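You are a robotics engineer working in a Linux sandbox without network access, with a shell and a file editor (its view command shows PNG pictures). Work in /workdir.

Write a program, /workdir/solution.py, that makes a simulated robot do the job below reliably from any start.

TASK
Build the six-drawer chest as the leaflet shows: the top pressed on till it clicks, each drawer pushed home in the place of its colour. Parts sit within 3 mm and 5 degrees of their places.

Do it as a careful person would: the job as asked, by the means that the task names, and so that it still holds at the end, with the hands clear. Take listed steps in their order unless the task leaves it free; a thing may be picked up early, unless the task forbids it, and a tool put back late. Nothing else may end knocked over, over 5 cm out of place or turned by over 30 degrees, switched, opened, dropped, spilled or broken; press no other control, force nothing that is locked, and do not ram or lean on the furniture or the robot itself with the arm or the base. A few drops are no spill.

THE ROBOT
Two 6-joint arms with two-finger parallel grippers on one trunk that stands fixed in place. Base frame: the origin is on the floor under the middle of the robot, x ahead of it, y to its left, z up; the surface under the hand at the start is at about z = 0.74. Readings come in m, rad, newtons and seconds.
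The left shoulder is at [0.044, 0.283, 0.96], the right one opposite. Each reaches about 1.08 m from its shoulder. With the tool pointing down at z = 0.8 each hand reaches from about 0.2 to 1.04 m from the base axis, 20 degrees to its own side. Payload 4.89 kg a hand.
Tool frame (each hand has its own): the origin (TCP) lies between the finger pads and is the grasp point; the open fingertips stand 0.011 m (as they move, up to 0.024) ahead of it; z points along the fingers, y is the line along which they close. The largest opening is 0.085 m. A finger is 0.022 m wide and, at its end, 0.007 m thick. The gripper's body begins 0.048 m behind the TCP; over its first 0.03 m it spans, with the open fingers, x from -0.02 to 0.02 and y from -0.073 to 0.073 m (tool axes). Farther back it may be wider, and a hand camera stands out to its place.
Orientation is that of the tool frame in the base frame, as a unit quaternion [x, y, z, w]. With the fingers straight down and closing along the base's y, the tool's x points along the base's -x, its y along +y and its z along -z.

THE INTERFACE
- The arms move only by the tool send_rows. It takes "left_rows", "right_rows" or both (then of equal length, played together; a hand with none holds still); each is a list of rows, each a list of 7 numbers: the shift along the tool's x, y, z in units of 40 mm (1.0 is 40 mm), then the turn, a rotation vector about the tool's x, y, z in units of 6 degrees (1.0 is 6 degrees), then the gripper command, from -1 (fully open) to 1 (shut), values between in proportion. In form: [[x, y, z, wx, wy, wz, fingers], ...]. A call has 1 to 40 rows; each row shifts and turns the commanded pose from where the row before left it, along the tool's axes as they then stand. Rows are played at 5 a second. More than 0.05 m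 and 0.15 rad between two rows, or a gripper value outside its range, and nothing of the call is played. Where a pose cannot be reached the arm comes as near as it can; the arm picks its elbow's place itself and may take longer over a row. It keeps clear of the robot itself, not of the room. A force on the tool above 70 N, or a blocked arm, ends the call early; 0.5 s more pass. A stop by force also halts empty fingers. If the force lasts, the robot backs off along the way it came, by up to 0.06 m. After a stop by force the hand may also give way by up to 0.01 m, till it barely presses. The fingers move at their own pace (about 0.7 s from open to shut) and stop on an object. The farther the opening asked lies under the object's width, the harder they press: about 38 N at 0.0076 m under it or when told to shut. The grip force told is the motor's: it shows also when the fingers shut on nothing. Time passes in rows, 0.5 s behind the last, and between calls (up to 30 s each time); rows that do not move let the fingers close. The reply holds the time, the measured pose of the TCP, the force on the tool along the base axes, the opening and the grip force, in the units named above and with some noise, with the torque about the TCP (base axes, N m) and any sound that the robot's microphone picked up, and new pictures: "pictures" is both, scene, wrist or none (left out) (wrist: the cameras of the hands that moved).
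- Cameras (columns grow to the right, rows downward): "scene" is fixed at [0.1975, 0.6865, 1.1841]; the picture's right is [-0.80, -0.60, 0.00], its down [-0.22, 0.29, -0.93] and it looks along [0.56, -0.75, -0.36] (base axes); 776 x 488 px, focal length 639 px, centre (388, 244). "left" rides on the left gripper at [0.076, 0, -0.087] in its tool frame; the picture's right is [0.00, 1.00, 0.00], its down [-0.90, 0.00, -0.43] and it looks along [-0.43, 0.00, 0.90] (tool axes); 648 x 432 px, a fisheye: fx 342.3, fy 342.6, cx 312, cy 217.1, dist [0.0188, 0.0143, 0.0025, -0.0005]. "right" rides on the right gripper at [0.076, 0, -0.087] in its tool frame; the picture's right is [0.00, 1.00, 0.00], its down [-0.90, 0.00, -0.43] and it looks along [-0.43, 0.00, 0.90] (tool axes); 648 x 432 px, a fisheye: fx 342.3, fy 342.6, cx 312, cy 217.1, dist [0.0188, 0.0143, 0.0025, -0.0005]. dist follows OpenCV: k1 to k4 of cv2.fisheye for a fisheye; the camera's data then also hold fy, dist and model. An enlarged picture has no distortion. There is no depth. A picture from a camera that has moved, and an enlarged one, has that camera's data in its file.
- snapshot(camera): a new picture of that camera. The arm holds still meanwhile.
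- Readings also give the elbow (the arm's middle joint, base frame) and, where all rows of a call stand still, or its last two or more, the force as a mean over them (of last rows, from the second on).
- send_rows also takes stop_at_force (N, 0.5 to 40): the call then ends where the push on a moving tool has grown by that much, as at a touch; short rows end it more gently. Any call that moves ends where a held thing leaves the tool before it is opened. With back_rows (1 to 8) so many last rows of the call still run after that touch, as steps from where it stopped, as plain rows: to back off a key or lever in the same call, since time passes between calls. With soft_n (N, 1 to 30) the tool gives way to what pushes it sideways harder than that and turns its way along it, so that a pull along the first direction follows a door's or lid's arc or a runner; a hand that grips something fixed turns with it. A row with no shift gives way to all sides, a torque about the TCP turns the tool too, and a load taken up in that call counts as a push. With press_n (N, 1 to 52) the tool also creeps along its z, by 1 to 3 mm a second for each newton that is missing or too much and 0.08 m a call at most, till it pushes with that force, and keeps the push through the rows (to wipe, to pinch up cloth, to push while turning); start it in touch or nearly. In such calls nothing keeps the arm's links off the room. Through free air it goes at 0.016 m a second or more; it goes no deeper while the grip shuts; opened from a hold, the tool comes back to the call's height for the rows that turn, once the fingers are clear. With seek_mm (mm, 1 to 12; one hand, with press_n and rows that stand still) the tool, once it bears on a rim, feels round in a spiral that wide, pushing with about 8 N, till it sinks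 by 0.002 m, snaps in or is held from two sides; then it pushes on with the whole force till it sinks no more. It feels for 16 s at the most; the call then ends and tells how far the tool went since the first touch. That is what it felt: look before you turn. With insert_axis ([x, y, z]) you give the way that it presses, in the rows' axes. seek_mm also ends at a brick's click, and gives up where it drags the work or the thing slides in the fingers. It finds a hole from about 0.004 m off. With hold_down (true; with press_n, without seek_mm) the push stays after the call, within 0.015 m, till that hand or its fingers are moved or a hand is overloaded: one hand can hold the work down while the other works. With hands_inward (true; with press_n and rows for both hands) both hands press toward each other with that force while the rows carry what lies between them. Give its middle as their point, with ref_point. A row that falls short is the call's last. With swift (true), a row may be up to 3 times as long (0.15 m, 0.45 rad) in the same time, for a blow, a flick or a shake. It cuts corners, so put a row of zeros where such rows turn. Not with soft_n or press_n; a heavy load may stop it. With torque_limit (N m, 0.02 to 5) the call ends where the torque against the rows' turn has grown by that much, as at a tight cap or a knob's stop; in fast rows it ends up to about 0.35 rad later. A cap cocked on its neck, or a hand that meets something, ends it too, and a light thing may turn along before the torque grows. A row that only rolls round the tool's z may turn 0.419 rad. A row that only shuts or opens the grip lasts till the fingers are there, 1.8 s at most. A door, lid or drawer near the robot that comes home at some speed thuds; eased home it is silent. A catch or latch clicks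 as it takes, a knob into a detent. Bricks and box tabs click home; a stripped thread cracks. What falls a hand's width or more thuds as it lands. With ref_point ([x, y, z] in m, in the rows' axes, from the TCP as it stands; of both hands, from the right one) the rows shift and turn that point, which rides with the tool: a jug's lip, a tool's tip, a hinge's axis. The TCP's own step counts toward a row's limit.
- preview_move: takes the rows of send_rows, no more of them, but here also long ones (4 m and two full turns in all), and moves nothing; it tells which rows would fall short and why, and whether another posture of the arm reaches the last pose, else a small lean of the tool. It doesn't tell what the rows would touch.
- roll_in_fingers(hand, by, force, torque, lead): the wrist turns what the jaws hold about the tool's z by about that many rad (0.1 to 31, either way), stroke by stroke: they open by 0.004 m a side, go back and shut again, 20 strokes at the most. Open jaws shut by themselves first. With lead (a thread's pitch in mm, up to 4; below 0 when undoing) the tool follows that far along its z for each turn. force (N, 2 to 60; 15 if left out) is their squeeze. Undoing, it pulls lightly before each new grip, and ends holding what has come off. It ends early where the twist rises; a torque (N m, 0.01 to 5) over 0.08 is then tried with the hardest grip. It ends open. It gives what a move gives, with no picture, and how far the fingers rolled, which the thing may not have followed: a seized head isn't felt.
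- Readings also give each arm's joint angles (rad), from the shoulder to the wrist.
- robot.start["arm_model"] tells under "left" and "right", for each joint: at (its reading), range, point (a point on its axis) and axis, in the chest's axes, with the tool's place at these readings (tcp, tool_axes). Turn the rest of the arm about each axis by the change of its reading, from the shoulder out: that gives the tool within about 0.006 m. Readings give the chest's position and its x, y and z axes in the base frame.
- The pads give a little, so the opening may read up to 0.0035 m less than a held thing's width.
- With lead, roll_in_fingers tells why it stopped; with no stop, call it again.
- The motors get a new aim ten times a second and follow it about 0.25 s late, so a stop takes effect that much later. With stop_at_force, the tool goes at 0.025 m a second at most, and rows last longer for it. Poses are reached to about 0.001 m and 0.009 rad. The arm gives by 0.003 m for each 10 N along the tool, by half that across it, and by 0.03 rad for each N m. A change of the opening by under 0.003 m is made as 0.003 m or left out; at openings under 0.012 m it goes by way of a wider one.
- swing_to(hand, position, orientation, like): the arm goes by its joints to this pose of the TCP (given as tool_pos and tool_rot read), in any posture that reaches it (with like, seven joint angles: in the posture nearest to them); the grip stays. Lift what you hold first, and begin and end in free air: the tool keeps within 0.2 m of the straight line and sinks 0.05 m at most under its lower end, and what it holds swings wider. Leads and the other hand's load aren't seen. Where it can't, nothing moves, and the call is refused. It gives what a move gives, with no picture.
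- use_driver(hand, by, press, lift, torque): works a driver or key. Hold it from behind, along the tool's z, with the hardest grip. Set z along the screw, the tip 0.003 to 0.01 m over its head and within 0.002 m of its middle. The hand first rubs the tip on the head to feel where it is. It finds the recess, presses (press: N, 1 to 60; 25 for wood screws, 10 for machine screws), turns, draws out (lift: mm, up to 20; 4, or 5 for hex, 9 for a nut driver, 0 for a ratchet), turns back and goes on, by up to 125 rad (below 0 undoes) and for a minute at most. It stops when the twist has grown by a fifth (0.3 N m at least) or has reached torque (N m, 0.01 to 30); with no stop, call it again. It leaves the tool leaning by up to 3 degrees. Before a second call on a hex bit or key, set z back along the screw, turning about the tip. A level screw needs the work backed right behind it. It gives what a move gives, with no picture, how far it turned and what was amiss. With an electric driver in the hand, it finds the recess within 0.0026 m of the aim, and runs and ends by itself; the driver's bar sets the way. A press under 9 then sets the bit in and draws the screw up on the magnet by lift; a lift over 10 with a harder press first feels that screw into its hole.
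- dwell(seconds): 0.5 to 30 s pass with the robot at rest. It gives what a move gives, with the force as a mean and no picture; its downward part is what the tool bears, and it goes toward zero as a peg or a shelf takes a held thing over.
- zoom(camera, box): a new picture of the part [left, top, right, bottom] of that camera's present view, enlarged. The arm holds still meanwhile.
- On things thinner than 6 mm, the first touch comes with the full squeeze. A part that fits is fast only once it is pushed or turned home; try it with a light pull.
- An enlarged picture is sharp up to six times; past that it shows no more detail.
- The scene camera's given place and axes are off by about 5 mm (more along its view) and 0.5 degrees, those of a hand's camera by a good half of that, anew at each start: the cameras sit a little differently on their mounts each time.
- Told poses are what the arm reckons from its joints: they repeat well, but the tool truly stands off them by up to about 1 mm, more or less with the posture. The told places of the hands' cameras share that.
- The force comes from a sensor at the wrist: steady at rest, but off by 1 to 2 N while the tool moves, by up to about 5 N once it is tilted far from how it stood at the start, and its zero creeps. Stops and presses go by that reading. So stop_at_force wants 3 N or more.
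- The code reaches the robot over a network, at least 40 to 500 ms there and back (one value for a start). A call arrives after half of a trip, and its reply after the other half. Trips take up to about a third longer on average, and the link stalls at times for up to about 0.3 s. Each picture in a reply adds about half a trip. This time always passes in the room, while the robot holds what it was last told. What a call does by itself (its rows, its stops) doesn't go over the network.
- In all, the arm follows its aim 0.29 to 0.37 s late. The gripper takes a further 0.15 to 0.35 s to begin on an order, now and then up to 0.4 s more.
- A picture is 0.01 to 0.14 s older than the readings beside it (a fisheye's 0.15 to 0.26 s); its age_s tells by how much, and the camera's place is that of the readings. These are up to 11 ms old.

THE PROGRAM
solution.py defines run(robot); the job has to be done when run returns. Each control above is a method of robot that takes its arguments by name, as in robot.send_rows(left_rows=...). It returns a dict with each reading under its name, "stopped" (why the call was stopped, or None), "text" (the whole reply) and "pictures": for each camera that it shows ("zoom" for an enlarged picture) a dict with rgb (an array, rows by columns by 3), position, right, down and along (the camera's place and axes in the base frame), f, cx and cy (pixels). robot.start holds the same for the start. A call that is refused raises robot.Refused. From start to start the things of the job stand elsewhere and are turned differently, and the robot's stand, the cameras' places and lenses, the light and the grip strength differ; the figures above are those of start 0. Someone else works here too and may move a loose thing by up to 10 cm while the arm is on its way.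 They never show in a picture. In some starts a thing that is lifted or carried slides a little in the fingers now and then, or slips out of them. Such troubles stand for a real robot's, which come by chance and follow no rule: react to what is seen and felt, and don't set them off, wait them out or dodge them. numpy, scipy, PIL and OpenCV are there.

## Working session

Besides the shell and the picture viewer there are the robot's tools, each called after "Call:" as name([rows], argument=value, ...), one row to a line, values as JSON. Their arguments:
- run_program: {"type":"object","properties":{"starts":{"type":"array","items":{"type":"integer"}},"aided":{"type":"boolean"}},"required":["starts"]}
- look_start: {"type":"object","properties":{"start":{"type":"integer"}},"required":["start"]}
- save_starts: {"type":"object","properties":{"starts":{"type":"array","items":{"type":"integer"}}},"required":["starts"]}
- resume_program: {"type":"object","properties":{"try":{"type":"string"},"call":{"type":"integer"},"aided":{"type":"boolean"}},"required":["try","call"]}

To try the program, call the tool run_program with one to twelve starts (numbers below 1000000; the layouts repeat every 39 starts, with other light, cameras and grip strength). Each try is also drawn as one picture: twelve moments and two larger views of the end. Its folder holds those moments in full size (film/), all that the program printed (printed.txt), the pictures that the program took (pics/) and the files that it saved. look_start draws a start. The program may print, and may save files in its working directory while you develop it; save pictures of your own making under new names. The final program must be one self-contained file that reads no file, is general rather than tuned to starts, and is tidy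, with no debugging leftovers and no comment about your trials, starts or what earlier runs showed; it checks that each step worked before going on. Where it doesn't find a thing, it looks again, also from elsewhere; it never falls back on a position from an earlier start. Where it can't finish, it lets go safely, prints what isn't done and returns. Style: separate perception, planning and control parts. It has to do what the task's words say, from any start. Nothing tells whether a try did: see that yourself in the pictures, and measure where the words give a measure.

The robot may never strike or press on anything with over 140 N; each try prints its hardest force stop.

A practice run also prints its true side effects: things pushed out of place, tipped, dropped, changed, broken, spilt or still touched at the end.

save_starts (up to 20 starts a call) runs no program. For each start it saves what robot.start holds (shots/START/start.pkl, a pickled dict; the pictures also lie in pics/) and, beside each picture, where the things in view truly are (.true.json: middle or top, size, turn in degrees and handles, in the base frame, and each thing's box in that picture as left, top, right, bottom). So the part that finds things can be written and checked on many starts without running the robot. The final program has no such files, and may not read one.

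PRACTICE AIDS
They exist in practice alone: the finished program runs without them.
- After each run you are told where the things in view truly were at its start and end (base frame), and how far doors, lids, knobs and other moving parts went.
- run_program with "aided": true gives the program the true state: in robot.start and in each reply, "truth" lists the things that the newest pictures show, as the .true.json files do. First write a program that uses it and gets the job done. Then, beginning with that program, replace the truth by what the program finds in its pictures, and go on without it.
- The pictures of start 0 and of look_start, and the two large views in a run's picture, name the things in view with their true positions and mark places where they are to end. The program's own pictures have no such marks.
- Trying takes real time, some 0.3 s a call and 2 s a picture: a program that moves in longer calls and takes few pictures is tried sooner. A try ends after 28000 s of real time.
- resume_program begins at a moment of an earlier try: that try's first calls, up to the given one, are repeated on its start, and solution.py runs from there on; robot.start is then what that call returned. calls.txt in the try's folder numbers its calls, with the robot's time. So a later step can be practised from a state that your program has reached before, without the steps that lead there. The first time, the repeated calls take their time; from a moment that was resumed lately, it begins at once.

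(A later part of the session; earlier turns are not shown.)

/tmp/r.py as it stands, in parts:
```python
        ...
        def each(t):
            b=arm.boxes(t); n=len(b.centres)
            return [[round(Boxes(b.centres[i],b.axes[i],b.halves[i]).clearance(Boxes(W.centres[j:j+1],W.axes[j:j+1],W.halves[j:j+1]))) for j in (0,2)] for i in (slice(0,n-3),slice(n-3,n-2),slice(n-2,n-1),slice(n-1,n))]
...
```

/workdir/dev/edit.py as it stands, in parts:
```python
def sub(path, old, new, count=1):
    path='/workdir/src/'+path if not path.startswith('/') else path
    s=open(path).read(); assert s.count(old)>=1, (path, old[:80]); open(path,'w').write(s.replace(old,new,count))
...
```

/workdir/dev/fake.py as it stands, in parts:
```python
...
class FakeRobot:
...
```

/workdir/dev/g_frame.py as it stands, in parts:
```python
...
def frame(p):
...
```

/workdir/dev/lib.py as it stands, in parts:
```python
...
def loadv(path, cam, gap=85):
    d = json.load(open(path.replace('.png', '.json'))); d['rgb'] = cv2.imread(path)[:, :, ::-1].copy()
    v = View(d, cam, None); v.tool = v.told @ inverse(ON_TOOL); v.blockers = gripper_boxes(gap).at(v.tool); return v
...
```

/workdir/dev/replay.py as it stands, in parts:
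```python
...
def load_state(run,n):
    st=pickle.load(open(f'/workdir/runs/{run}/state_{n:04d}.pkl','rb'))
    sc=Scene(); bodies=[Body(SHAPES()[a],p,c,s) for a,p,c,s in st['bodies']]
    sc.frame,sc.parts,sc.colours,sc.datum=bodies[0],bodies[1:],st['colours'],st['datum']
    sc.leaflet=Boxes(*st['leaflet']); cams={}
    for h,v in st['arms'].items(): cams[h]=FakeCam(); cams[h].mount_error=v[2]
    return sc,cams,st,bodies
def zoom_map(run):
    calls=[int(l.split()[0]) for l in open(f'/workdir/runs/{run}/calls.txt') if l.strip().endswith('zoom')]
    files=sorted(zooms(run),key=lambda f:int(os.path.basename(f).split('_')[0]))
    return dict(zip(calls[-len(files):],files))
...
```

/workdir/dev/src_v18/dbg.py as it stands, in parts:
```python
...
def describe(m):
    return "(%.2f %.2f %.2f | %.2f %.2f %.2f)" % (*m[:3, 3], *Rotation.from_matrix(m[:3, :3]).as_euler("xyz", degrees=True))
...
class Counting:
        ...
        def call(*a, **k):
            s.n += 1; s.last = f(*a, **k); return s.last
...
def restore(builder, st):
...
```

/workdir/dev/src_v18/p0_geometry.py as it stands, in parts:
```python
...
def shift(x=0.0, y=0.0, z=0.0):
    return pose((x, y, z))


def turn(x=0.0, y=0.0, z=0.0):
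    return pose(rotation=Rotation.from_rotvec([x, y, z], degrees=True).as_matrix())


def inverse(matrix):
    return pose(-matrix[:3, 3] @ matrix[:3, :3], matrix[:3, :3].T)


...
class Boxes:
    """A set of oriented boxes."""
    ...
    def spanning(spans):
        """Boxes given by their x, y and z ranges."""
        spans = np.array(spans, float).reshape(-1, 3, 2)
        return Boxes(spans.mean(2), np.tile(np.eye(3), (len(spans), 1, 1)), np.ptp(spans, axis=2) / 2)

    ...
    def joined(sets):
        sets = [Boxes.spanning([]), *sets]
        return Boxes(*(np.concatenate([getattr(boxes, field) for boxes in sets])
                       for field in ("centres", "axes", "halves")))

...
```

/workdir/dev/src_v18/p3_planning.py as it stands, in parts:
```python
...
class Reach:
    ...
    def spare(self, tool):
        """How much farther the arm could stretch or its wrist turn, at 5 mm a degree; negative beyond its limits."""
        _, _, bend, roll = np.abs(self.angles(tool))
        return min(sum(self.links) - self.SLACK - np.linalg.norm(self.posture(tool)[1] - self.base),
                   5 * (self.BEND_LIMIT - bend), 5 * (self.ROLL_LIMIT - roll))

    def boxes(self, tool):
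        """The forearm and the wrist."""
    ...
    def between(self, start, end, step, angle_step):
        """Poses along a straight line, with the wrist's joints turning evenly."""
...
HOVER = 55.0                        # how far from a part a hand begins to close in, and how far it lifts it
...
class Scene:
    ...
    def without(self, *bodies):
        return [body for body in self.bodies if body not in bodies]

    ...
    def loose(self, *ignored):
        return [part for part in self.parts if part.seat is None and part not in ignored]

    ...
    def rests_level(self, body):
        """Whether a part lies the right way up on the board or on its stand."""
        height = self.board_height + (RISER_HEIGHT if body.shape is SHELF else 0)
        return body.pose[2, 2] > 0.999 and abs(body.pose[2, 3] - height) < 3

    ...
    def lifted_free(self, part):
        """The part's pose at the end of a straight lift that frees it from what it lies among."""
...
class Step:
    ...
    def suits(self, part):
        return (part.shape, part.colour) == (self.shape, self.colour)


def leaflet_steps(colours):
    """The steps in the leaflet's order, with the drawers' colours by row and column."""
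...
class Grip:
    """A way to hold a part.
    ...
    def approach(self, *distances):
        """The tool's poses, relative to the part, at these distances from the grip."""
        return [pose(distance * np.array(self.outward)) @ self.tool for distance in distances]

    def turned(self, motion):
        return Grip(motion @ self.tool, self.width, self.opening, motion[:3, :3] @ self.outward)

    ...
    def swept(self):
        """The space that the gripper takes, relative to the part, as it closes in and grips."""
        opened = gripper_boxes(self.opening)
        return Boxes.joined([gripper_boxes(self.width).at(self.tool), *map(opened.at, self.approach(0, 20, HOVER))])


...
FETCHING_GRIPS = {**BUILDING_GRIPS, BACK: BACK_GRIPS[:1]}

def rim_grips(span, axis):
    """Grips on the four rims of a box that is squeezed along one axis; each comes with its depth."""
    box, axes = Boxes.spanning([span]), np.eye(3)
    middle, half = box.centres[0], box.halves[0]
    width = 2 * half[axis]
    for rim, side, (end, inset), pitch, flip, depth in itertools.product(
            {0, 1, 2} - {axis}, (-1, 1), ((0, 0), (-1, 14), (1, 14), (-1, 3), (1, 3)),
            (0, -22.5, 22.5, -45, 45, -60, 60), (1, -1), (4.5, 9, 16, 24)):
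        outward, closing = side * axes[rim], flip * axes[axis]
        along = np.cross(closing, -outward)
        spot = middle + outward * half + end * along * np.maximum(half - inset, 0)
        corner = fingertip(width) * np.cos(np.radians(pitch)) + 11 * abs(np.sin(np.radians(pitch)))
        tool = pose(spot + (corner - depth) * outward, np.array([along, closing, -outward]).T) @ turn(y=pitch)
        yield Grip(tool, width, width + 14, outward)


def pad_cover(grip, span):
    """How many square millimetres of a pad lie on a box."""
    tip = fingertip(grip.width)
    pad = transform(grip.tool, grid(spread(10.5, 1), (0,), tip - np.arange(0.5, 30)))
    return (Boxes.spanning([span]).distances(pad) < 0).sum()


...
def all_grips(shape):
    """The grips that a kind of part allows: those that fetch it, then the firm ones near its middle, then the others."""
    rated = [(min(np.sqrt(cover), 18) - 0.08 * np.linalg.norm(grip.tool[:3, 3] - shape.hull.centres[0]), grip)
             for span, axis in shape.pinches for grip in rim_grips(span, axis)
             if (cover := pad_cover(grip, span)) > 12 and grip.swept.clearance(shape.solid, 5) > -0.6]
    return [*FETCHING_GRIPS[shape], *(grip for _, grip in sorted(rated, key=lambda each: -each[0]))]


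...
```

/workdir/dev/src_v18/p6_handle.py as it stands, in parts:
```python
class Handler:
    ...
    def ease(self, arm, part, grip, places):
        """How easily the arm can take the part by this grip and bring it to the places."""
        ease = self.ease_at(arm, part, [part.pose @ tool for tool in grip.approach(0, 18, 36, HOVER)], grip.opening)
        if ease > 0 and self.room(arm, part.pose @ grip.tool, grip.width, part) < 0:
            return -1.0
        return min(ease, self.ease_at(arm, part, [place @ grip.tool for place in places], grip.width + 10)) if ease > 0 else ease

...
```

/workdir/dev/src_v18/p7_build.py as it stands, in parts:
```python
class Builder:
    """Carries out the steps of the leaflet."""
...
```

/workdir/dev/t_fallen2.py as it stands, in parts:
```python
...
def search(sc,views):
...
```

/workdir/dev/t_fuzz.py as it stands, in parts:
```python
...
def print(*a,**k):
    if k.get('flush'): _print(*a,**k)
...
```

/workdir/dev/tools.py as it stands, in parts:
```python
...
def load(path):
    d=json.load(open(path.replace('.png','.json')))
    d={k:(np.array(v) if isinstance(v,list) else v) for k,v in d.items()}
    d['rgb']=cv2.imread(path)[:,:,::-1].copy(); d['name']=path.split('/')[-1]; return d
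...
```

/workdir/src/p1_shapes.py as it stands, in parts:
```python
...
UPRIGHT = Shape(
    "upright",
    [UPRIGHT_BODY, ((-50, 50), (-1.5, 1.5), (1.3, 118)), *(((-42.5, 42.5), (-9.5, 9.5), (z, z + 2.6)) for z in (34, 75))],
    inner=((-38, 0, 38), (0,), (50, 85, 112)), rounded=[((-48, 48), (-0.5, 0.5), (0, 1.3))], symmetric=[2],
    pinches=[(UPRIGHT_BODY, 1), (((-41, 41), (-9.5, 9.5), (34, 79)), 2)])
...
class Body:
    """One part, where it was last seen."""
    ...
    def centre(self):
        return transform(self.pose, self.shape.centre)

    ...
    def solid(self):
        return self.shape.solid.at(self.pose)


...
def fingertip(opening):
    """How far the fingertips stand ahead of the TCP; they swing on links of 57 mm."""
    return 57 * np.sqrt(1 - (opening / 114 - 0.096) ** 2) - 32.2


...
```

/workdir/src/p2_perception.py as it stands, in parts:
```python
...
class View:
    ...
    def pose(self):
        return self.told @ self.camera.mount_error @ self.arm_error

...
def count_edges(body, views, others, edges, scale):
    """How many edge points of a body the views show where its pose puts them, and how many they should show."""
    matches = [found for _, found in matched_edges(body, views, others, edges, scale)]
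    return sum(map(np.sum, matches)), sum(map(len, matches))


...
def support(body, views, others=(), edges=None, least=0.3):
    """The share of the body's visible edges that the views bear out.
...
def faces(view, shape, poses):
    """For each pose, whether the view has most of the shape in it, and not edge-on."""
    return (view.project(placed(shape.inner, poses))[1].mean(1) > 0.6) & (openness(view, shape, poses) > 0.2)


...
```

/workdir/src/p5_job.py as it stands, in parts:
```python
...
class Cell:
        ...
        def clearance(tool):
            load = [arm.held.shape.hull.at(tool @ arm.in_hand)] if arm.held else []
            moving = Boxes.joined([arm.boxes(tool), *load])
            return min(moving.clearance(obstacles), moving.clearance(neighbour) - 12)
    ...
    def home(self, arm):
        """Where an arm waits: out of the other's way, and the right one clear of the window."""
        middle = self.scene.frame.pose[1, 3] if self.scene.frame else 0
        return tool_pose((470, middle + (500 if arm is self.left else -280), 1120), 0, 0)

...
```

View /workdir/runs/031_start4/film.png

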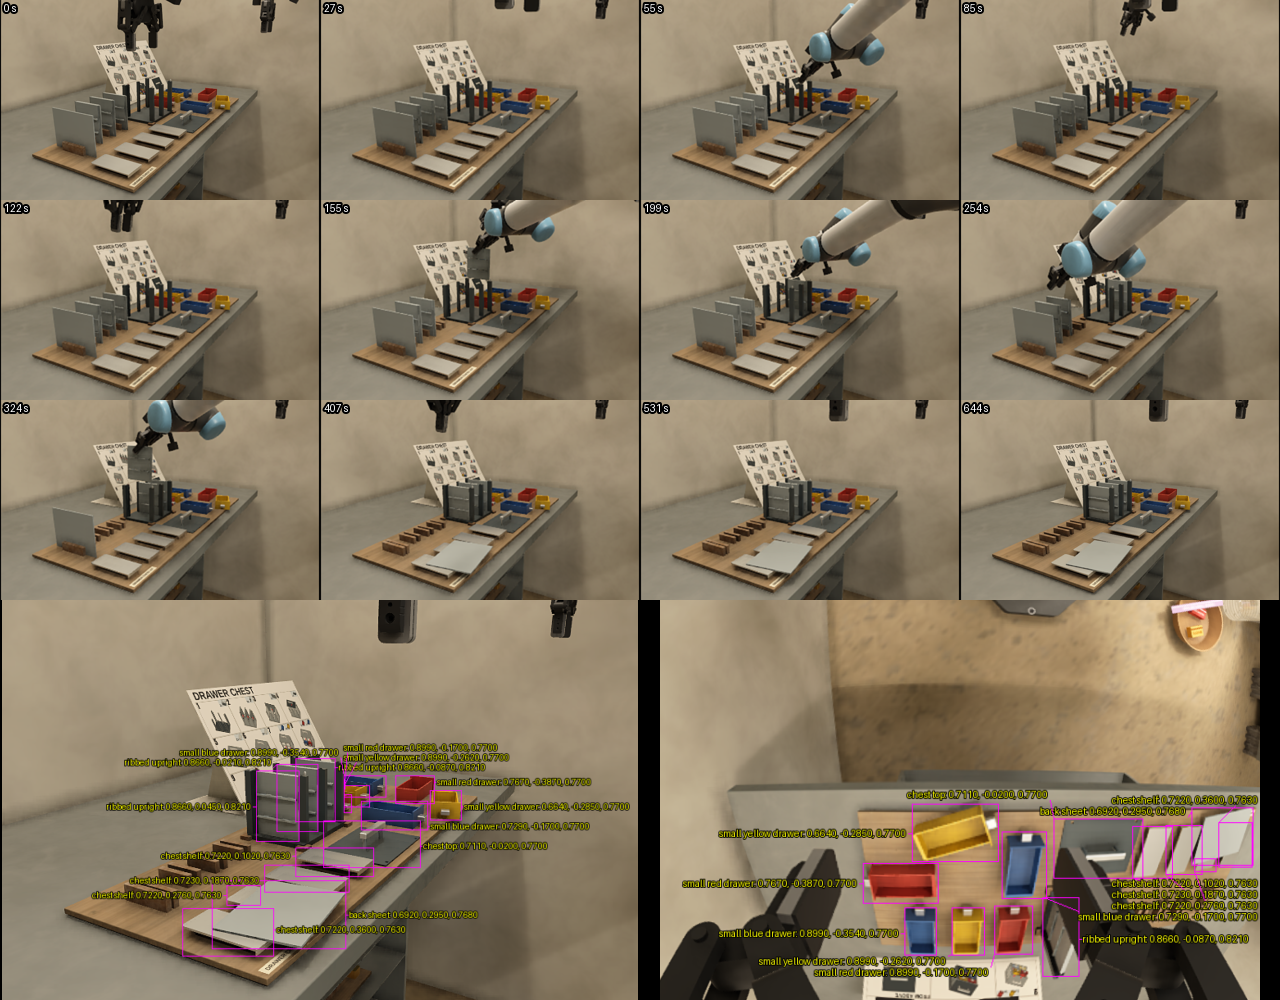

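View /workdir/runs/031_start18/film.png

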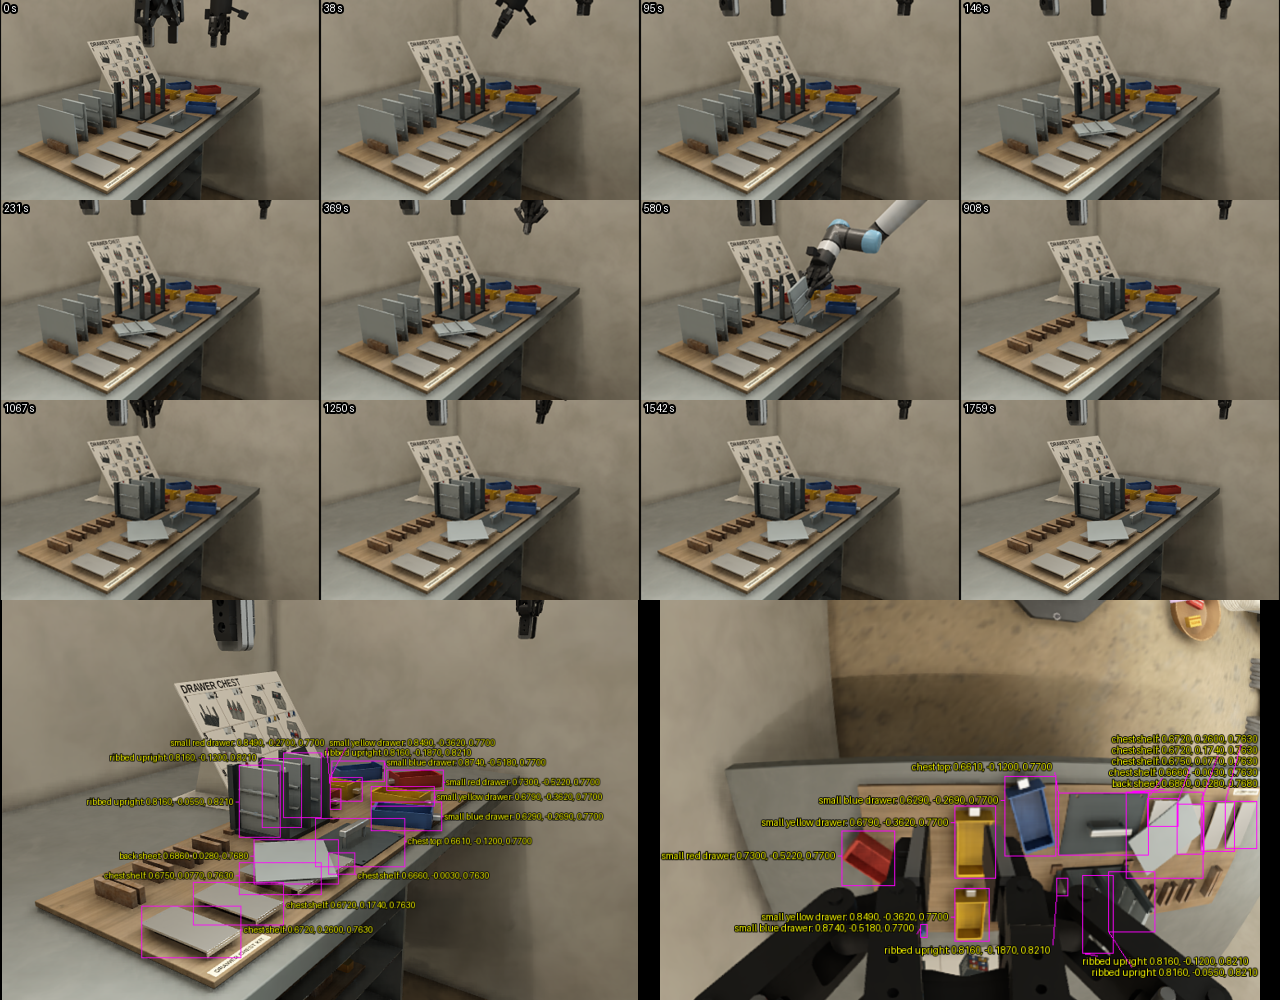

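```bash
cd /workdir && cat > dev/t_phantom.py <<'EOF'
"""visible share of the edges of the parts that were found fallen, in the last close views"""
exec(open('/workdir/dev/replay.py').read())
debug_print=lambda *a:None
for run in sorted(glob.glob('/workdir/runs/0[23]*_start*')):
    run=os.path.basename(run)
    if not os.path.exists(f'/workdir/runs/{run}/log.txt'): continue
    lines=open(f'/workdir/runs/{run}/log.txt').read().split('\n')
    try: zs=zoom_map(run)
    except Exception as e: continue
    last=None; n=0
    for l in lines:
        m=re.search(r'\] fallen ([a-z ]+) ([\d.]+) \((\S+) (\S+) (\S+) .*\) (\d+)$',l)
        if m: last=m
        c=re.search(r'CHECKPOINT call (\d+) .*surveyed again',l)
        if c and last and float(last[2])>=0.7 and n<3:
            n+=1
            try: sc,cams,st,bodies=load_state(run,int(c[1]))
            except Exception: continue
            p=np.array([float(last[i]) for i in (3,4,5)]); part=min(sc.parts,key=lambda b:np.linalg.norm((inverse(sc.frame.pose)@b.pose)[:3,3]-p))
            calls=[k for k in zs if k<=int(c[1])][-int(last[6]):]
            vs=[]
            for k in calls:
                best=max((loadv(zs[k],cams[h]) for h in cams),key=lambda v:support(part,[v],sc.without(part)))
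                vs.append(best)
            vs=[v for v in vs if faces(v,part.shape,part.pose[None])[0]]
            e=part.shape.edges; out=[]
            for axis in np.flatnonzero(part.shape.normal==0):
                ee=e[e[:,3+axis]>0.999]; f,t=count_edges(part,vs,sc.without(part),ee,0.2); out.append(round(t/len(ee)/max(len(vs),1),2))
            print(run,last[1],last[2],p,len(vs),out,round(part.solid.clearance(Boxes.joined(o.solid for o in sc.without(part))),1),flush=True)
        if c: last=None
EOF
OMP_NUM_THREADS=1 timeout 550 python3 dev/t_phantom.py 2>&1 | tail -70
```

```text
024_start40 shelf 0.95 [-196.35   22.82    3.86] 6 [0.67, 0.42] 19.4
024_start42 shelf 0.92 [-201.27  294.03   11.17] 3 [0.67, 0.5] 30.8
024_start49 shelf 0.94 [-197.98   71.04    4.14] 6 [0.67, 0.39] 13.0
024_start50 shelf 0.99 [-200.5   294.9    11.43] 6 [0.62, 0.41] -2.0
024_start50 shelf 0.77 [-146.11   33.64    7.86] 6 [0.6, 0.6] -2.4
024_start50 shelf 0.94 [-48.42  33.6   47.73] 0 [0.0, 0.0] -0.5
024_start54 shelf 0.76 [-201.85  293.79   12.52] 6 [0.62, 0.41] -2.4
024_start56 red drawer 0.97 [   7.89 -416.51    4.33] 1 [0.75, 0.7] 28.8
025_start42 upright 0.9 [-65.05 156.15  12.93] 6 [0.46, 0.49] -0.8
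025_start42 upright 0.88 [-52.46 160.45  12.57] 6 [0.48, 0.51] -0.7
025_start43 shelf 0.95 [-198.15  147.44    8.57] 6 [0.75, 0.42] 42.3
025_start50 shelf 0.97 [-148.47   34.43    2.  ] 6 [0.62, 0.18] -2.4
025_start50 shelf 0.92 [-177.01   35.25    2.96] 6 [0.67, 0.42] 1.5
028_start56 red drawer 0.97 [   7.51 -416.75    4.71] 0 [0.0, 0.0] 60.0
028_start79 shelf 0.93 [-90.79  33.07   1.81] 6 [0.46, 0.19] -1.5
028_start84 shelf 0.91 [-196.02  175.58   10.02] 6 [0.75, 0.42] 53.0
028_start84 yellow drawer 0.98 [ -85.04 -235.42   34.85] 6 [0.71, 0.67] 0.4
029_start88 blue drawer 0.99 [ -53.29 -407.41    5.69] 3 [0.71, 0.66] 7.3
031_start0 upright 0.83 [173.84  59.94  -3.27] 3 [0.58, 0.58] 60.0
031_start14 upright 0.85 [121.18 113.79  10.32] 6 [0.54, 0.59] 8.4
031_start18 upright 0.87 [-68.84 220.65  25.16] 6 [0.56, 0.62] 16.9
031_start18 shelf 0.87 [-102.76  -52.57   -1.05] 6 [0.21, 0.23] -2.0
031_start18 shelf 0.99 [-102.45  -52.52   -1.28] 6 [0.13, 0.15] -2.7
031_start2 upright 0.88 [ 80.15 284.82  -0.51] 5 [0.55, 0.55] 60.0
031_start2 back sheet 0.88 [-47.2  298.93   8.69] 6 [0.75, 0.67] -0.8
031_start3 back sheet 0.89 [ 55.98 -35.22 101.32] 6 [0.62, 0.52] -0.9
031_start4 back sheet 0.92 [-116.38  323.58   15.78] 6 [0.64, 0.64] -1.2
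031_start7 upright 0.93 [ 30.03   0.11 117.16] 4 [0.59, 0.6] -0.2
031_start7 back sheet 0.96 [ 55.41  35.66 101.21] 6 [0.57, 0.61] -1.6
031_start9 upright 0.9 [41.6  32.94 52.2 ] 6 [0.52, 0.53] -0.8
031_start9 back sheet 0.89 [-23.49 -29.46 129.58] 6 [0.71, 0.67] -0.3
```

```bash
cd /workdir && cat > /tmp/e.py <<'EOF'
exec(open('/workdir/dev/edit.py').read())
between('p3_planning.py','def rim_grips(span, axis):','def pad_cover','''def rim_grips(span, axis, depths=(4.5, 9, 16, 24), play=14):
    """Grips on the four rims of a box that is squeezed along one axis."""
    box, axes = Boxes.spanning([span]), np.eye(3)
    middle, half = box.centres[0], box.halves[0]
    width = 2 * half[axis]
    for rim, side, (end, inset), pitch, flip, depth in itertools.product(
            {0, 1, 2} - {axis}, (-1, 1), ((0, 0), (-1, 14), (1, 14), (-1, 3), (1, 3)),
            (0, -22.5, 22.5, -45, 45, -60, 60), (1, -1), depths):
        outward, closing = side * axes[rim], flip * axes[axis]
        along = np.cross(closing, -outward)
        spot = middle + outward * half + end * along * np.maximum(half - inset, 0)
        corner = fingertip(width) * np.cos(np.radians(pitch)) + 11 * abs(np.sin(np.radians(pitch)))
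        tool = pose(spot + (corner - depth) * outward, np.array([along, closing, -outward]).T) @ turn(y=pitch)
        yield Grip(tool, width, width + play, outward)


def slanted_grips():
    """Grips on a lying upright between one end and the nearer rib; leaning over that end, the hand reaches farther."""
    for symmetry, (rib, to_end, lean) in itertools.product(UPRIGHT.symmetries, ((36.6, -38, -15), (75, 44.5, 13))):
        slant = symmetry @ shift(0, 9.5, rib) @ turn(x=lean)
        for grip in rim_grips(((-41, 41), (-5, 0), (0, to_end)), 2, depths=[3.3], play=8):
            if grip.outward[1] > 0:
                yield grip.turned(slant)


''')
sub('p3_planning.py','''    return [*FETCHING_GRIPS[shape], *(grip for _, grip in sorted(rated, key=lambda each: -each[0]))]
''','''    return [*FETCHING_GRIPS[shape], *(grip for _, grip in sorted(rated, key=lambda each: -each[0])),
            *(slanted_grips() if shape is UPRIGHT else ())]
''')
EOF
python3 /tmp/e.py; cat > dev/t_cases.py <<'EOF'
"""planning on the scenes that runs saw: t_cases.py run:call[:x,y,z,rx,ry,rz] ..."""
NO_MAIN=1; NO_FUZZ=1
exec(open('/workdir/dev/t_fuzz.py').read())
import builtins; print=builtins.print
def case(run,n,rel=None):
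    st=pickle.load(open(f'/workdir/runs/{run}/state_{n:04d}.pkl','rb')); b=Builder(FakeRobot(int(run.split('start')[1])%39%20)); restore(b,st)
    for h,a in b.cell.arms.items(): a.tool=a.aim=b.cell.robot.T[h]=b.cell.home(a)
    sc=b.scene
    if rel is not None:
        part=next((p for p in sc.loose() if p.shape is UPRIGHT and not sc.rests_level(p)),None)
        if part is None:
            while sum(p.shape is UPRIGHT for p in sc.parts)>2: sc.parts.remove(next(p for p in sc.loose() if p.shape is UPRIGHT))
            part=Body(UPRIGHT,None); sc.parts.append(part)
        part.pose=sc.frame.pose@pose(rel[:3],Rotation.from_euler('xyz',rel[3:],degrees=True).as_matrix())
    step=next(s for s in leaflet_steps(sc.colours) if s.title not in b.done)
    part=next(p for p in sc.loose() if step.suits(p) and not sc.rests_level(p))
    return b,step,part
CASES={0:('031_start0',93,None),14:('031_start14',153,None),6:('031_start6',53,(132.43,66.44,-2.5,-90,0,-84.13)),10:('031_start10',53,(183.83,153.08,-2.5,90,0,84.15)),
       11:('031_start11',53,(113.7,342.47,-2.5,90,0,87.08)),16:('031_start16',53,(158.48,139.44,-2.5,90,0,52.94))}
if __name__=='__main__' and 'NO_CASES' not in globals():
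  G=all_grips(UPRIGHT); S=G[-len(list(slanted_grips())):]; print(len(G),len(S),[round(g.swept.clearance(UPRIGHT.solid,5),1) for g in S[::14]])
  for k,c in CASES.items():
    b,step,part=case(*c); h=b.handler; lifted=b.scene.lifted_free(part)
    print(k,part.centre.round(),b.scene.frame.pose[:3,3].round())
    for arm in b.cell.arms.values():
        for name,gs in (('plain',G[:-len(S)]),('slant',S)):
            sp=[(min(arm.reach.spare(part.pose@t) for t in (*g.approach(0,HOVER),inverse(part.pose)@lifted@g.tool)),g) for g in gs if (part.pose@g.tool)[2,2]<-0.3]
            e=[h.ease(arm,part,g,[lifted]) for s,g in sp if s>0]
            print('   ',arm.hand,name,'best spare',round(max(s for s,_ in sp)),'reachable',len(e),'ok',sum(x>0 for x in e),'best',round(max(e,default=-9),1))
EOF
OMP_NUM_THREADS=1 python3 dev/t_cases.py
```

```text
1317 280 [np.float64(0.0), np.float64(0.0), np.float64(0.0), np.float64(0.0), np.float64(0.0), np.float64(-0.4), np.float64(-0.4), np.float64(-0.4), np.float64(-0.4), np.float64(-0.4), np.float64(0.0), np.float64(0.0), np.float64(0.0), np.float64(0.0), np.float64(0.0), np.float64(-0.4), np.float64(-0.4), np.float64(-0.4), np.float64(-0.4), np.float64(-0.4)]
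0 [1062.   31.  748.] [816. -70. 751.]
    left plain best spare 2 reachable 2 ok 0 best -92.7
    left slant best spare 47 reachable 16 ok 0 best -0.4
    right plain best spare -154 reachable 0 ok 0 best -9
    right slant best spare -54 reachable 0 ok 0 best -9
14 [980. -27. 752.] [816. -71. 752.]
    left plain best spare -18 reachable 0 ok 0 best -9
    left slant best spare 51 reachable 26 ok 0 best -17.9
    right plain best spare 101 reachable 13 ok 0 best -11.6
    right slant best spare 108 reachable 32 ok 0 best -14.5
6 [1031.   55.  749.] [817. -20. 752.]
    left plain best spare -16 reachable 0 ok 0 best -9
    left slant best spare 54 reachable 34 ok 0 best -8.1
    right plain best spare -83 reachable 0 ok 0 best -9
    right slant best spare -5 reachable 0 ok 0 best -9
10 [1132.   75.  749.] [867. -70. 751.]
    left plain best spare -163 reachable 0 ok 0 best -9
    left slant best spare -69 reachable 0 ok 0 best -9
    right plain best spare -148 reachable 0 ok 0 best -9
    right slant best spare -83 reachable 0 ok 0 best -9
11 [1012.  218.  749.] [ 816. -120.  752.]
    left plain best spare -22 reachable 0 ok 0 best -9
    left slant best spare 79 reachable 56 ok 0 best -7.6
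    right plain best spare -98 reachable 0 ok 0 best -9
    right slant best spare -38 reachable 0 ok 0 best -9
16 [1041.  -80.  749.] [ 817. -170.  752.]
    left plain best spare -144 reachable 0 ok 0 best -9
    left slant best spare -49 reachable 0 ok 0 best -9
    right plain best spare 47 reachable 12 ok 0 best -12.7
    right slant best spare 85 reachable 28 ok 0 best -9.3
```

```bash
cd /workdir && cat > /tmp/t.py <<'EOF'
NO_CASES=1
exec(open('/workdir/dev/t_cases.py').read())
G=all_grips(UPRIGHT); S=G[-len(list(slanted_grips())):]
for k,c in CASES.items():
    b,step,part=case(*c); h=b.handler; sc=b.scene; lifted=sc.lifted_free(part)
    print(k,part.centre.round(),describe(part.pose),'lift',(lifted-part.pose)[:3,3].round())
    table=Boxes.spanning([((450,1400),(-1000,1000),(500,sc.board_height-12))])
    obs=dict(table=table,stands=sc.stands,leaflet=sc.leaflet,frame=sc.frame.hull,parts=Boxes.joined(p.hull for p in sc.parts if p is not part))
    for arm in b.cell.arms.values():
        for name,gs in (('plain',G[:-len(S)]),('slant',S)):
            sp=[g for g in gs if (part.pose@g.tool)[2,2]<-0.3 and min(arm.reach.spare(part.pose@t) for t in (*g.approach(0,HOVER),inverse(part.pose)@lifted@g.tool))>0]
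            rows=[]
            for g in sp:
                B=Boxes.joined(arm.boxes(part.pose@t,g.opening) for t in g.approach(0,18,36,HOVER))
                r={n:round(B.clearance(o),1) for n,o in obs.items()}; rows.append((min(r.values()),round(g.width),(part.pose@g.tool)[:3,2].round(2).tolist(),{n:float(v) for n,v in r.items() if v<10}))
            for r in sorted(rows,key=lambda r:-r[0])[:3]: print('   ',arm.hand,name,r[1:])
EOF
OMP_NUM_THREADS=1 python3 /tmp/t.py
```

```text
0 [1062.   31.  748.] (990.46 -10.16 747.99 | -90.04 -0.13 -60.23) lift [ 0.  0. 55.]
    left plain (45, [0.43, -0.75, -0.5], {'stands': -17.4, 'parts': -91.7})
    left plain (45, [0.43, -0.75, -0.5], {'table': -13.9, 'stands': -17.4, 'parts': -91.7})
    left slant (38, [0.4, -0.22, -0.89], {'table': 3.2, 'frame': 0.4})
    left slant (38, [0.4, -0.22, -0.89], {'table': 3.2, 'frame': 0.4})
    left slant (38, [0.4, -0.22, -0.89], {'table': 3.2, 'frame': 0.4})
14 [980. -27. 752.] (937.13 43.18 761.86 | 96.96 5.38 31.89) lift [ 0.  0. 55.]
    left slant (38, [0.32, 0.05, -0.95], {'stands': 8.9, 'frame': -16.9})
    left slant (38, [0.32, 0.05, -0.95], {'stands': 8.9, 'frame': -16.9, 'parts': 4.8})
    left slant (38, [0.32, 0.05, -0.95], {'stands': 6.3, 'frame': -18.1})
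    right plain (45, [0.19, 0.25, -0.95], {'frame': -10.6, 'parts': -3.0})
    right plain (45, [0.19, 0.25, -0.95], {'frame': -12.1, 'parts': -9.7})
    right plain (45, [0.5, 0.41, -0.77], {'frame': -30.1, 'parts': -25.1})
    right slant (44, [0.42, 0.54, -0.73], {'table': 0.8, 'leaflet': -14.7, 'frame': -8.0, 'parts': -5.6})
    right slant (38, [0.32, 0.05, -0.95], {'stands': 8.9, 'frame': -16.9})
    right slant (38, [0.32, 0.05, -0.95], {'stands': 8.9, 'frame': -16.9, 'parts': 4.8})
6 [1031.   55.  749.] (949.11 46.10 749.33 | -90.00 -0.00 -84.07) lift [ 0.  0. 55.]
    left slant (38, [0.28, -0.36, -0.89], {'table': 4.0, 'stands': 1.1, 'frame': 2.6, 'parts': -15.3})
    left slant (38, [0.28, -0.36, -0.89], {'table': 4.0, 'stands': 1.1, 'frame': 2.6, 'parts': -15.3})
    left slant (38, [0.28, -0.36, -0.89], {'table': 4.0, 'stands': 0.1, 'frame': 8.4, 'parts': -15.3})
10 [1132.   75.  749.] (1050.52 83.01 748.58 | 90.00 0.00 84.16) lift [ 0.  0. 55.]
11 [1012.  218.  749.] (930.01 222.70 749.13 | 90.00 0.00 87.05) lift [ 0.  0. 55.]
    left slant (38, [0.22, -0.39, -0.89], {'table': 4.0, 'stands': -6.6, 'parts': 0.8})
    left slant (38, [0.15, -0.72, -0.68], {'table': 3.8, 'stands': -6.6, 'parts': -3.8})
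    left slant (38, [0.22, -0.39, -0.89], {'table': 4.0, 'stands': -6.6, 'parts': -3.9})
16 [1041.  -80.  749.] (975.18 -30.10 749.43 | 90.00 0.00 52.98) lift [ 0.  0. 55.]
    right plain (45, [0.43, 0.56, -0.71], {'frame': -11.7})
    right plain (45, [0.43, 0.56, -0.71], {'frame': -11.7})
    right plain (45, [0.43, 0.56, -0.71], {'frame': -15.2})
    right slant (38, [0.42, 0.16, -0.89], {'table': 4.0, 'frame': -11.6, 'parts': -9.2})
    right slant (38, [0.42, 0.16, -0.89], {'table': 4.0, 'frame': -11.6, 'parts': -9.2})
    right slant (38, [0.42, 0.16, -0.89], {'table': 4.0, 'frame': -2.5, 'parts': -12.1})
```

```bash
cd /workdir && cat dev/x_carry.py; python3 - <<'EOF'
import pickle, numpy as np
np.set_printoptions(precision=2, suppress=True, linewidth=160)
for k in (0,5,12,13):
    d=pickle.load(open(f'/workdir/dev/fallen_{k}.pkl','rb')); print(k,type(d), d if len(str(d))<700 else str(d)[:700])
EOF
grep -H "upright slipped" runs/0[012]*/printed.txt runs/030*/printed.txt | cut -c1-140
```

```text
def run(robot):
    robot = debug_robot(robot); b = Builder(robot); cell, sc, h = b.cell, b.scene, b.handler
    b.survey.run(); checkpoint(cell, "surveyed")
    steps = leaflet_steps(sc.colours); lifts = 0
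    for i in range(30):
        step = steps[(1, 2, 3, 1, 5, 4)[i % 6]]
        try:
            debug_print("STEP", step.title, step.colour); lifts += 1
            if step.shape is BACK:
                arm = b.fetch(step, BACK_GRIPS[:1], places=[])
                cell.travel(arm, arm.tool_for(arm.from_own_side(shift(650, 0, sc.board_height + 150) @ turn(z=90))))
            elif step.shape is UPRIGHT:
                arm = b.fetch_upright(step); cell.travel(arm, arm.tool_for(b.at(step.seat) @ shift(z=140)))
            elif step.shape is TOP:
                arm = b.fetch_top(step); cell.travel(arm, arm.tool_for(b.at(step.seat) @ shift(z=24)))
            else:
                arm = b.fetch(step, [shelf_grip(35)], places=[]); cell.travel(arm, arm.tool_for(b.at(step.seat) @ shift(-134, 0, 60)))
            debug_print("RETURN")
            h.put_back(arm)
        except Trouble as t:
            debug_print("TROUBLE", t)
            if isinstance(t, Lost):
                print(i, t, (inverse(sc.frame.pose) @ t.part.pose)[:3, 3].round()); sc.parts.remove(t.part)
            try:
                b.stand_down(); checkpoint(cell, "trouble"); b.survey.find_parts()
            except Trouble as t:
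                print("end", t); break
            if len(sc.parts) < 15: break
    print("lifts", lifts)
0 <class 'dict'> {'frame': array([[  1.  ,   0.  ,   0.  , 816.45],
       [ -0.  ,   1.  ,  -0.  , -70.37],
       [ -0.  ,   0.  ,   1.  , 751.71],
       [  0.  ,   0.  ,   0.  ,   1.  ]]), 'parts': [('drawer', array([[   1.  ,    0.  ,   -0.  ,  801.47],
       [  -0.  ,    1.  ,    0.  , -312.29],
       [   0.  ,   -0.  ,    1.  ,  752.66],
       [   0.  ,    0.  ,    0.  ,    1.  ]]), 'yellow'), ('drawer', array([[   1.  ,   -0.1 ,   -0.  ,  597.76],
       [   0.1 ,    1.  ,    0.  , -497.53],
       [   0.  ,   -0.  ,    1.  ,  752.81],
       [   0.  ,    0.  ,    0.  ,    1.  ]]), 'blue'), ('drawer', array([[   1.  ,    0.  ,   -0.  ,  801.5 ],
       [  -0.  ,    1.  ,    0.  , -220.4 ],
       
5 <class 'dict'> {'frame': array([[  1.  ,   0.  ,  -0.  , 866.82],
       [ -0.  ,   1.  ,   0.  , -19.8 ],
       [  0.  ,  -0.  ,   1.  , 753.54],
       [  0.  ,   0.  ,   0.  ,   1.  ]]), 'parts': [('drawer', array([[   0.4 ,   -0.92,    0.  ,  699.73],
       [   0.92,    0.4 ,   -0.  , -448.57],
       [  -0.  ,    0.  ,    1.  ,  754.35],
       [   0.  ,    0.  ,    0.  ,    1.  ]]), 'red'), ('drawer', array([[  -1.  ,   -0.09,    0.  ,  740.23],
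       [   0.09,   -1.  ,   -0.  , -273.95],
       [   0.  ,   -0.  ,    1.  ,  753.96],
       [   0.  ,    0.  ,    0.  ,    1.  ]]), 'yellow'), ('drawer', array([[  -1.  ,   -0.07,   -0.  ,  921.6 ],
       [   0.07,   -1.  ,   -0.  , -177.22],
       [
12 <class 'dict'> {'frame': array([[   1.  ,    0.  ,    0.  ,  866.11],
       [  -0.  ,    1.  ,   -0.  , -120.25],
       [  -0.  ,    0.  ,    1.  ,  752.95],
       [   0.  ,    0.  ,    0.  ,    1.  ]]), 'parts': [('drawer', array([[   1.  ,    0.  ,    0.  ,  681.73],
       [  -0.  ,    1.  ,   -0.  , -361.35],
       [  -0.  ,    0.  ,    1.  ,  753.69],
       [   0.  ,    0.  ,    0.  ,    1.  ]]), 'yellow'), ('drawer', array([[   1.  ,    0.  ,   -0.  ,  851.51],
       [  -0.  ,    1.  ,    0.  , -270.16],
       [   0.  ,   -0.  ,    1.  ,  753.35],
       [   0.  ,    0.  ,    0.  ,    1.  ]]), 'red'), ('drawer', array([[  -0.41,    0.91,    0.  ,  943.6 ],
       [  -0.91,   -0.41,    0.  , -4
13 <class 'dict'> {'frame': array([[  1.  ,   0.  ,  -0.  , 816.96],
       [ -0.  ,   1.  ,   0.  , -19.99],
       [  0.  ,  -0.  ,   1.  , 752.7 ],
       [  0.  ,   0.  ,   0.  ,   1.  ]]), 'parts': [('drawer', array([[   1.  ,   -0.  ,   -0.  ,  802.11],
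       [   0.  ,    1.  ,    0.  , -261.77],
       [   0.  ,   -0.  ,    1.  ,  753.58],
       [   0.  ,    0.  ,    0.  ,    1.  ]]), 'yellow'), ('drawer', array([[   1.  ,    0.  ,   -0.  ,  632.92],
       [  -0.  ,    1.  ,    0.  , -261.66],
       [   0.  ,   -0.  ,    1.  ,  753.31],
       [   0.  ,    0.  ,    0.  ,    1.  ]]), 'yellow'), ('drawer', array([[   1.  ,    0.  ,   -0.  ,  632.83],
       [  -0.  ,    1.  ,   -0.  , -169.59],
     
runs/014_start4/printed.txt:the right upright: the upright slipped out of the left hand
runs/016_start10/printed.txt:25 the upright slipped out of the left hand [ -1.  66. 150.]
runs/016_start11/printed.txt:18 the upright slipped out of the left hand [ 19. 163. 174.]
runs/016_start3/printed.txt:6 the upright slipped out of the left hand [ 36. 159.  55.]
runs/016_start4/printed.txt:12 the upright slipped out of the left hand [ 33. 282.  54.]
runs/016_start4/printed.txt:18 the upright slipped out of the left hand [ 44. 283.  52.]
runs/018_start0/printed.txt:the right upright: the upright slipped out of the left hand
runs/018_start5/printed.txt:the middle upright: the upright slipped out of the left hand
runs/018_start6/printed.txt:the left upright: the upright slipped out of the left hand
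runs/024_start50/printed.txt:the right upright: the upright slipped out of the right hand
runs/025_start42/printed.txt:the right upright: the upright slipped out of the left hand
runs/025_start42/printed.txt:the left upright: the upright slipped out of the left hand
runs/028_start83/printed.txt:the left upright: the upright slipped out of the left hand
runs/029_start93/printed.txt:the middle upright: the upright slipped out of the left hand
```

```bash
cd /workdir && for r in 014_start4 016_start10 016_start11 016_start3 016_start4 018_start0 018_start5 018_start6 024_start50 025_start42 028_start83 029_start93; do echo "== $r"; grep -A0 -E "left the tool|TROUBLE the upright slipped|DROPPED|\] fallen upright" runs/$r/log.txt | cut -c1-200 | head -6; awk '/TROUBLE the upright slipped/{f=1} f&&/found \[\(.upright/{print; n++; if(n>=1) exit}' runs/$r/log.txt | cut -c1-300; done
```

```text
== 014_start4
[ 164]     #48 t=111 left [901.8 262.9 920. ] err [0. 0. 0.] [0. 0. 0.] F [ 2.   0.8 -4.3] T [-0.12, -0.21, -0.2] gap 0.0 | stopped in row 7 (left hand): the held thing left the tool; the commanded po
[ 164] TROUBLE the upright slipped out of the left hand
[ 204] found [('upright', '(33.38 221.75 -0.23 | 0.00 0.02 0.02)'), ('upright', '(33.10 159.55 -0.24 | -0.14 0.02 -0.00)'), ('upright', '(74.06 283.90 0.15 | 0.04 -0.04 0.64)')]
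== 016_start10
[1371]     #473 t=987 left [ 864.    -3.4 1015.7] err [0. 0. 0.] [0. 0. 0.] F [ 0.3 -0.5 -0.4] T [0.13, 0.06, 0.05] gap 0.0 | stopped in row 17 (left hand): the held thing left the tool; the commanded
[1371] TROUBLE the upright slipped out of the left hand
[1434] found [('upright', '(33.24 159.68 0.34 | -0.11 0.04 -0.06)'), ('upright', '(33.71 220.91 -0.28 | -0.05 0.04 -0.01)')]
== 016_start11
[1092]     #351 t=822 left [ 835.8   43.6 1040.6] err [0. 0. 0.] [0. 0. 0.] F [-0.7  0.   3.4] T [0.07, 0.29, 0.0] gap 0.0 | stopped in row 10 (left hand): the held thing left the tool; the commanded 
[1092] TROUBLE the upright slipped out of the left hand
[1143] found [('upright', '(34.77 222.38 -0.59 | 3.03 -0.14 0.11)'), ('upright', '(34.08 160.12 -0.28 | 0.03 -0.06 -0.08)')]
== 016_start3
[ 470]     #148 t=319 left [902.  139.7 918.9] err [0. 0. 0.] [0. 0. 0.] F [0.1 0.3 0.9] T [-0.06, 0.07, -0.1] gap 0.0 | stopped in row 6 (left hand): the held thing left the tool; the commanded pose 
[ 470] TROUBLE the upright slipped out of the left hand
--
[ 967]     #323 t=696 left [674.9 170.7 855. ] err [0. 0. 0.] [0. 0. 0.] F [0.3 1.  0.4] T [-0.12, 0.07, -0.15] gap 0.0 | stopped in row 7 (left hand): the held thing left the tool; the commanded pose
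[ 507] found [('upright', '(34.73 221.22 -0.26 | 0.04 -0.04 -0.13)'), ('upright', '(35.88 283.10 -0.21 | 0.04 -0.02 0.21)'), ('upright', '(46.66 159.32 -0.48 | 0.04 -0.13 -0.17)')]
== 016_start4
[ 757]     #250 t=573 left [898.6 263.  920.3] err [0. 0. 0.] [0. 0. 0.] F [ 1.8 -0.2 -3.7] T [0.01, -0.15, -0.05] gap 0.0 | stopped in row 7 (left hand): the held thing left the tool; the commanded p
[ 757] TROUBLE the upright slipped out of the left hand
--
[ 977]     #317 t=739 left [671.4 359.3 833.2] err [0. 0. 0.] [0. 0. 0.] F [ 1.3  0.2 -3.5] T [0.0, -0.09, -0.07] gap 34.7 | stopped in row 7 (left hand): the held thing left the tool; the commanded p
--
[1064]     #339 t=803 right [839.6 -19.8 964.8] err [0. 0. 0.] [0. 0. 0.] F [-1.3 -0.7 -0.4] T [0.12, -0.14, -0.1] gap 0.0 | stopped in row 11 (right hand): the held thing left the tool; the commanded
[ 794] found [('upright', '(35.43 220.66 0.05 | 0.03 0.05 -0.21)'), ('upright', '(45.02 282.71 -0.09 | 0.05 0.00 -0.29)'), ('upright', '(34.85 158.67 -0.04 | -0.01 -0.07 -0.29)')]
== 018_start0
[ 239] DROPPED upright 11 17 (814.50 -135.36 902.85 | -0.08 -2.09 0.03)
[ 241] TROUBLE the upright slipped out of the left hand
--
[ 368] fallen upright 0.77 (155.28 -15.54 -2.66 | -90.00 0.01 -68.91) 3
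[ 282] found [('upright', '(33.85 283.55 -0.75 | 0.05 -0.08 -0.00)'), ('upright', '(33.49 221.40 -0.34 | -0.01 0.01 0.13)')]
== 018_start5
[ 356] DROPPED upright 4 17 (887.51 118.75 927.20 | -0.39 -0.34 -0.15)
[ 358] TROUBLE the upright slipped out of the left hand
[ 400] found [('upright', '(34.49 284.33 -0.76 | 0.09 -0.09 -0.01)'), ('upright', '(29.78 222.02 -0.82 | 0.04 -0.09 -0.04)')]
== 018_start6
[ 419] DROPPED upright 8 17 (819.06 72.39 926.98 | 0.05 -1.39 0.17)
[ 420] TROUBLE the upright slipped out of the left hand
--
[ 542] fallen upright 0.81 (139.81 109.86 -2.86 | 89.98 0.03 70.71) 6
[ 622] found [('upright', '(138.05 110.95 -3.63 | 90.30 -0.12 70.75)')]
== 024_start50
[ 347]     #49 t=116 right [851.7  40.3 920.4] err [0. 0. 0.] [0. 0. 0.] F [0.7 1.4 0.2] T [-0.17, 0.04, -0.13] gap 0.0 | stopped in row 7 (right hand): the held thing left the tool; the commanded pos
[ 347] TROUBLE the upright slipped out of the right hand
--
[1024]     #232 t=505 left [702.  -87.6 822.5] err [0. 0. 0.] [0. 0. 0.] F [-0.1 -0.7  0.3] T [0.05, 0.06, 0.12] gap 4.4 | stopped in row 21 (left hand): the held thing left the tool; the commanded po
[ 398] found [('upright', '(34.81 284.60 -1.10 | 0.09 0.04 -0.01)'), ('upright', '(48.49 160.50 -0.76 | -0.00 -0.19 0.01)'), ('upright', '(34.93 222.43 -1.18 | 0.05 0.00 0.06)')]
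== 025_start42
[ 180]     #48 t=91 left [901.5 140.2 920. ] err [0. 0. 0.] [0. 0. 0.] F [-1.  -1.7  2.2] T [0.2, 0.07, 0.14] gap 0.0 | stopped in row 5 (left hand): the held thing left the tool; the commanded pose i
[ 180] TROUBLE the upright slipped out of the left hand
--
[ 406]     #126 t=253 left [ 868.6   92.4 1041.2] err [0. 0. 0.] [0. 0. 0.] F [-0.1 -1.6  2.3] T [0.21, 0.21, 0.16] gap 0.0 | heard: thud / stopped in row 12 (left hand): the held thing left the tool;
[ 406] TROUBLE the upright slipped out of the left hand
--
[ 214] found [('upright', '(47.42 160.16 -0.62 | -0.09 -0.20 -0.01)'), ('upright', '(35.00 284.04 -0.88 | -0.02 -0.02 -0.06)'), ('upright', '(34.91 221.98 -0.70 | 0.02 0.07 0.15)')]
== 028_start83
[ 396]     #122 t=258 left [901.3 263.4 919.7] err [0. 0. 0.] [0. 0. 0.] F [ 0.9  0.2 -1. ] T [-0.05, -0.06, -0.06] gap 0.0 | stopped in row 7 (left hand): the held thing left the tool; the commanded 
[ 396] TROUBLE the upright slipped out of the left hand
--
[ 768]     #239 t=512 left [671.4 101.2 832.4] err [0. 0. 0.] [0. 0. 0.] F [ 1.2  0.9 -1.2] T [-0.1, 0.03, -0.07] gap 44.1 | stopped in row 7 (left hand): the held thing left the tool; the commanded p
--
[1793]     #602 t=1264 right [680.7 -38.8 883.2] err [0. 0. 0.] [0. 0. 0.] F [0.7 0.3 0.7] T [-0.03, 0.18, -0.07] gap 43.3 | stopped in row 4 (right hand): the held thing left the tool; the commanded 
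[ 432] found [('upright', '(48.96 284.52 -0.49 | 0.15 0.16 0.15)')]
== 029_start93
[ 275]     #87 t=174 left [902.3 201.3 919.8] err [0. 0. 0.] [0. 0. 0.] F [ 0.  -0.9  0.4] T [0.07, -0.04, 0.07] gap 0.0 | stopped in row 6 (left hand): the held thing left the tool; the commanded pos
[ 275] TROUBLE the upright slipped out of the left hand
--
[ 923]     #283 t=572 left [671.4 100.9 829.6] err [0. 0. 0.] [0. 0. 0.] F [-0.4 -0.8  1.3] T [0.07, 0.01, 0.05] gap 26.8 | stopped in row 5 (left hand): the held thing left the tool; the commanded po
--
[1500]     #471 t=945 right [ 870.6 -355.   837.1] err [0. 0. 0.] [0. 0. 0.] F [0.2 0.3 0.9] T [0.0, 0.1, -0.03] gap 0.0 | stopped in row 6 (right hand): the held thing left the tool; the commanded po
[ 316] found [('upright', '(35.31 284.52 -0.77 | 0.10 -0.06 -0.08)'), ('upright', '(44.34 222.07 -0.58 | -0.07 0.01 -0.00)')]
```

```bash
cd /workdir && python3 - <<'EOF'
import cv2, numpy as np
ims=[cv2.imread(f'/workdir/runs/{r}/film.png')[600:] for r in ('016_start10','016_start11')]
cv2.imwrite('/tmp/m.png',np.vstack(ims))
EOF
```

```text
(no output)
```

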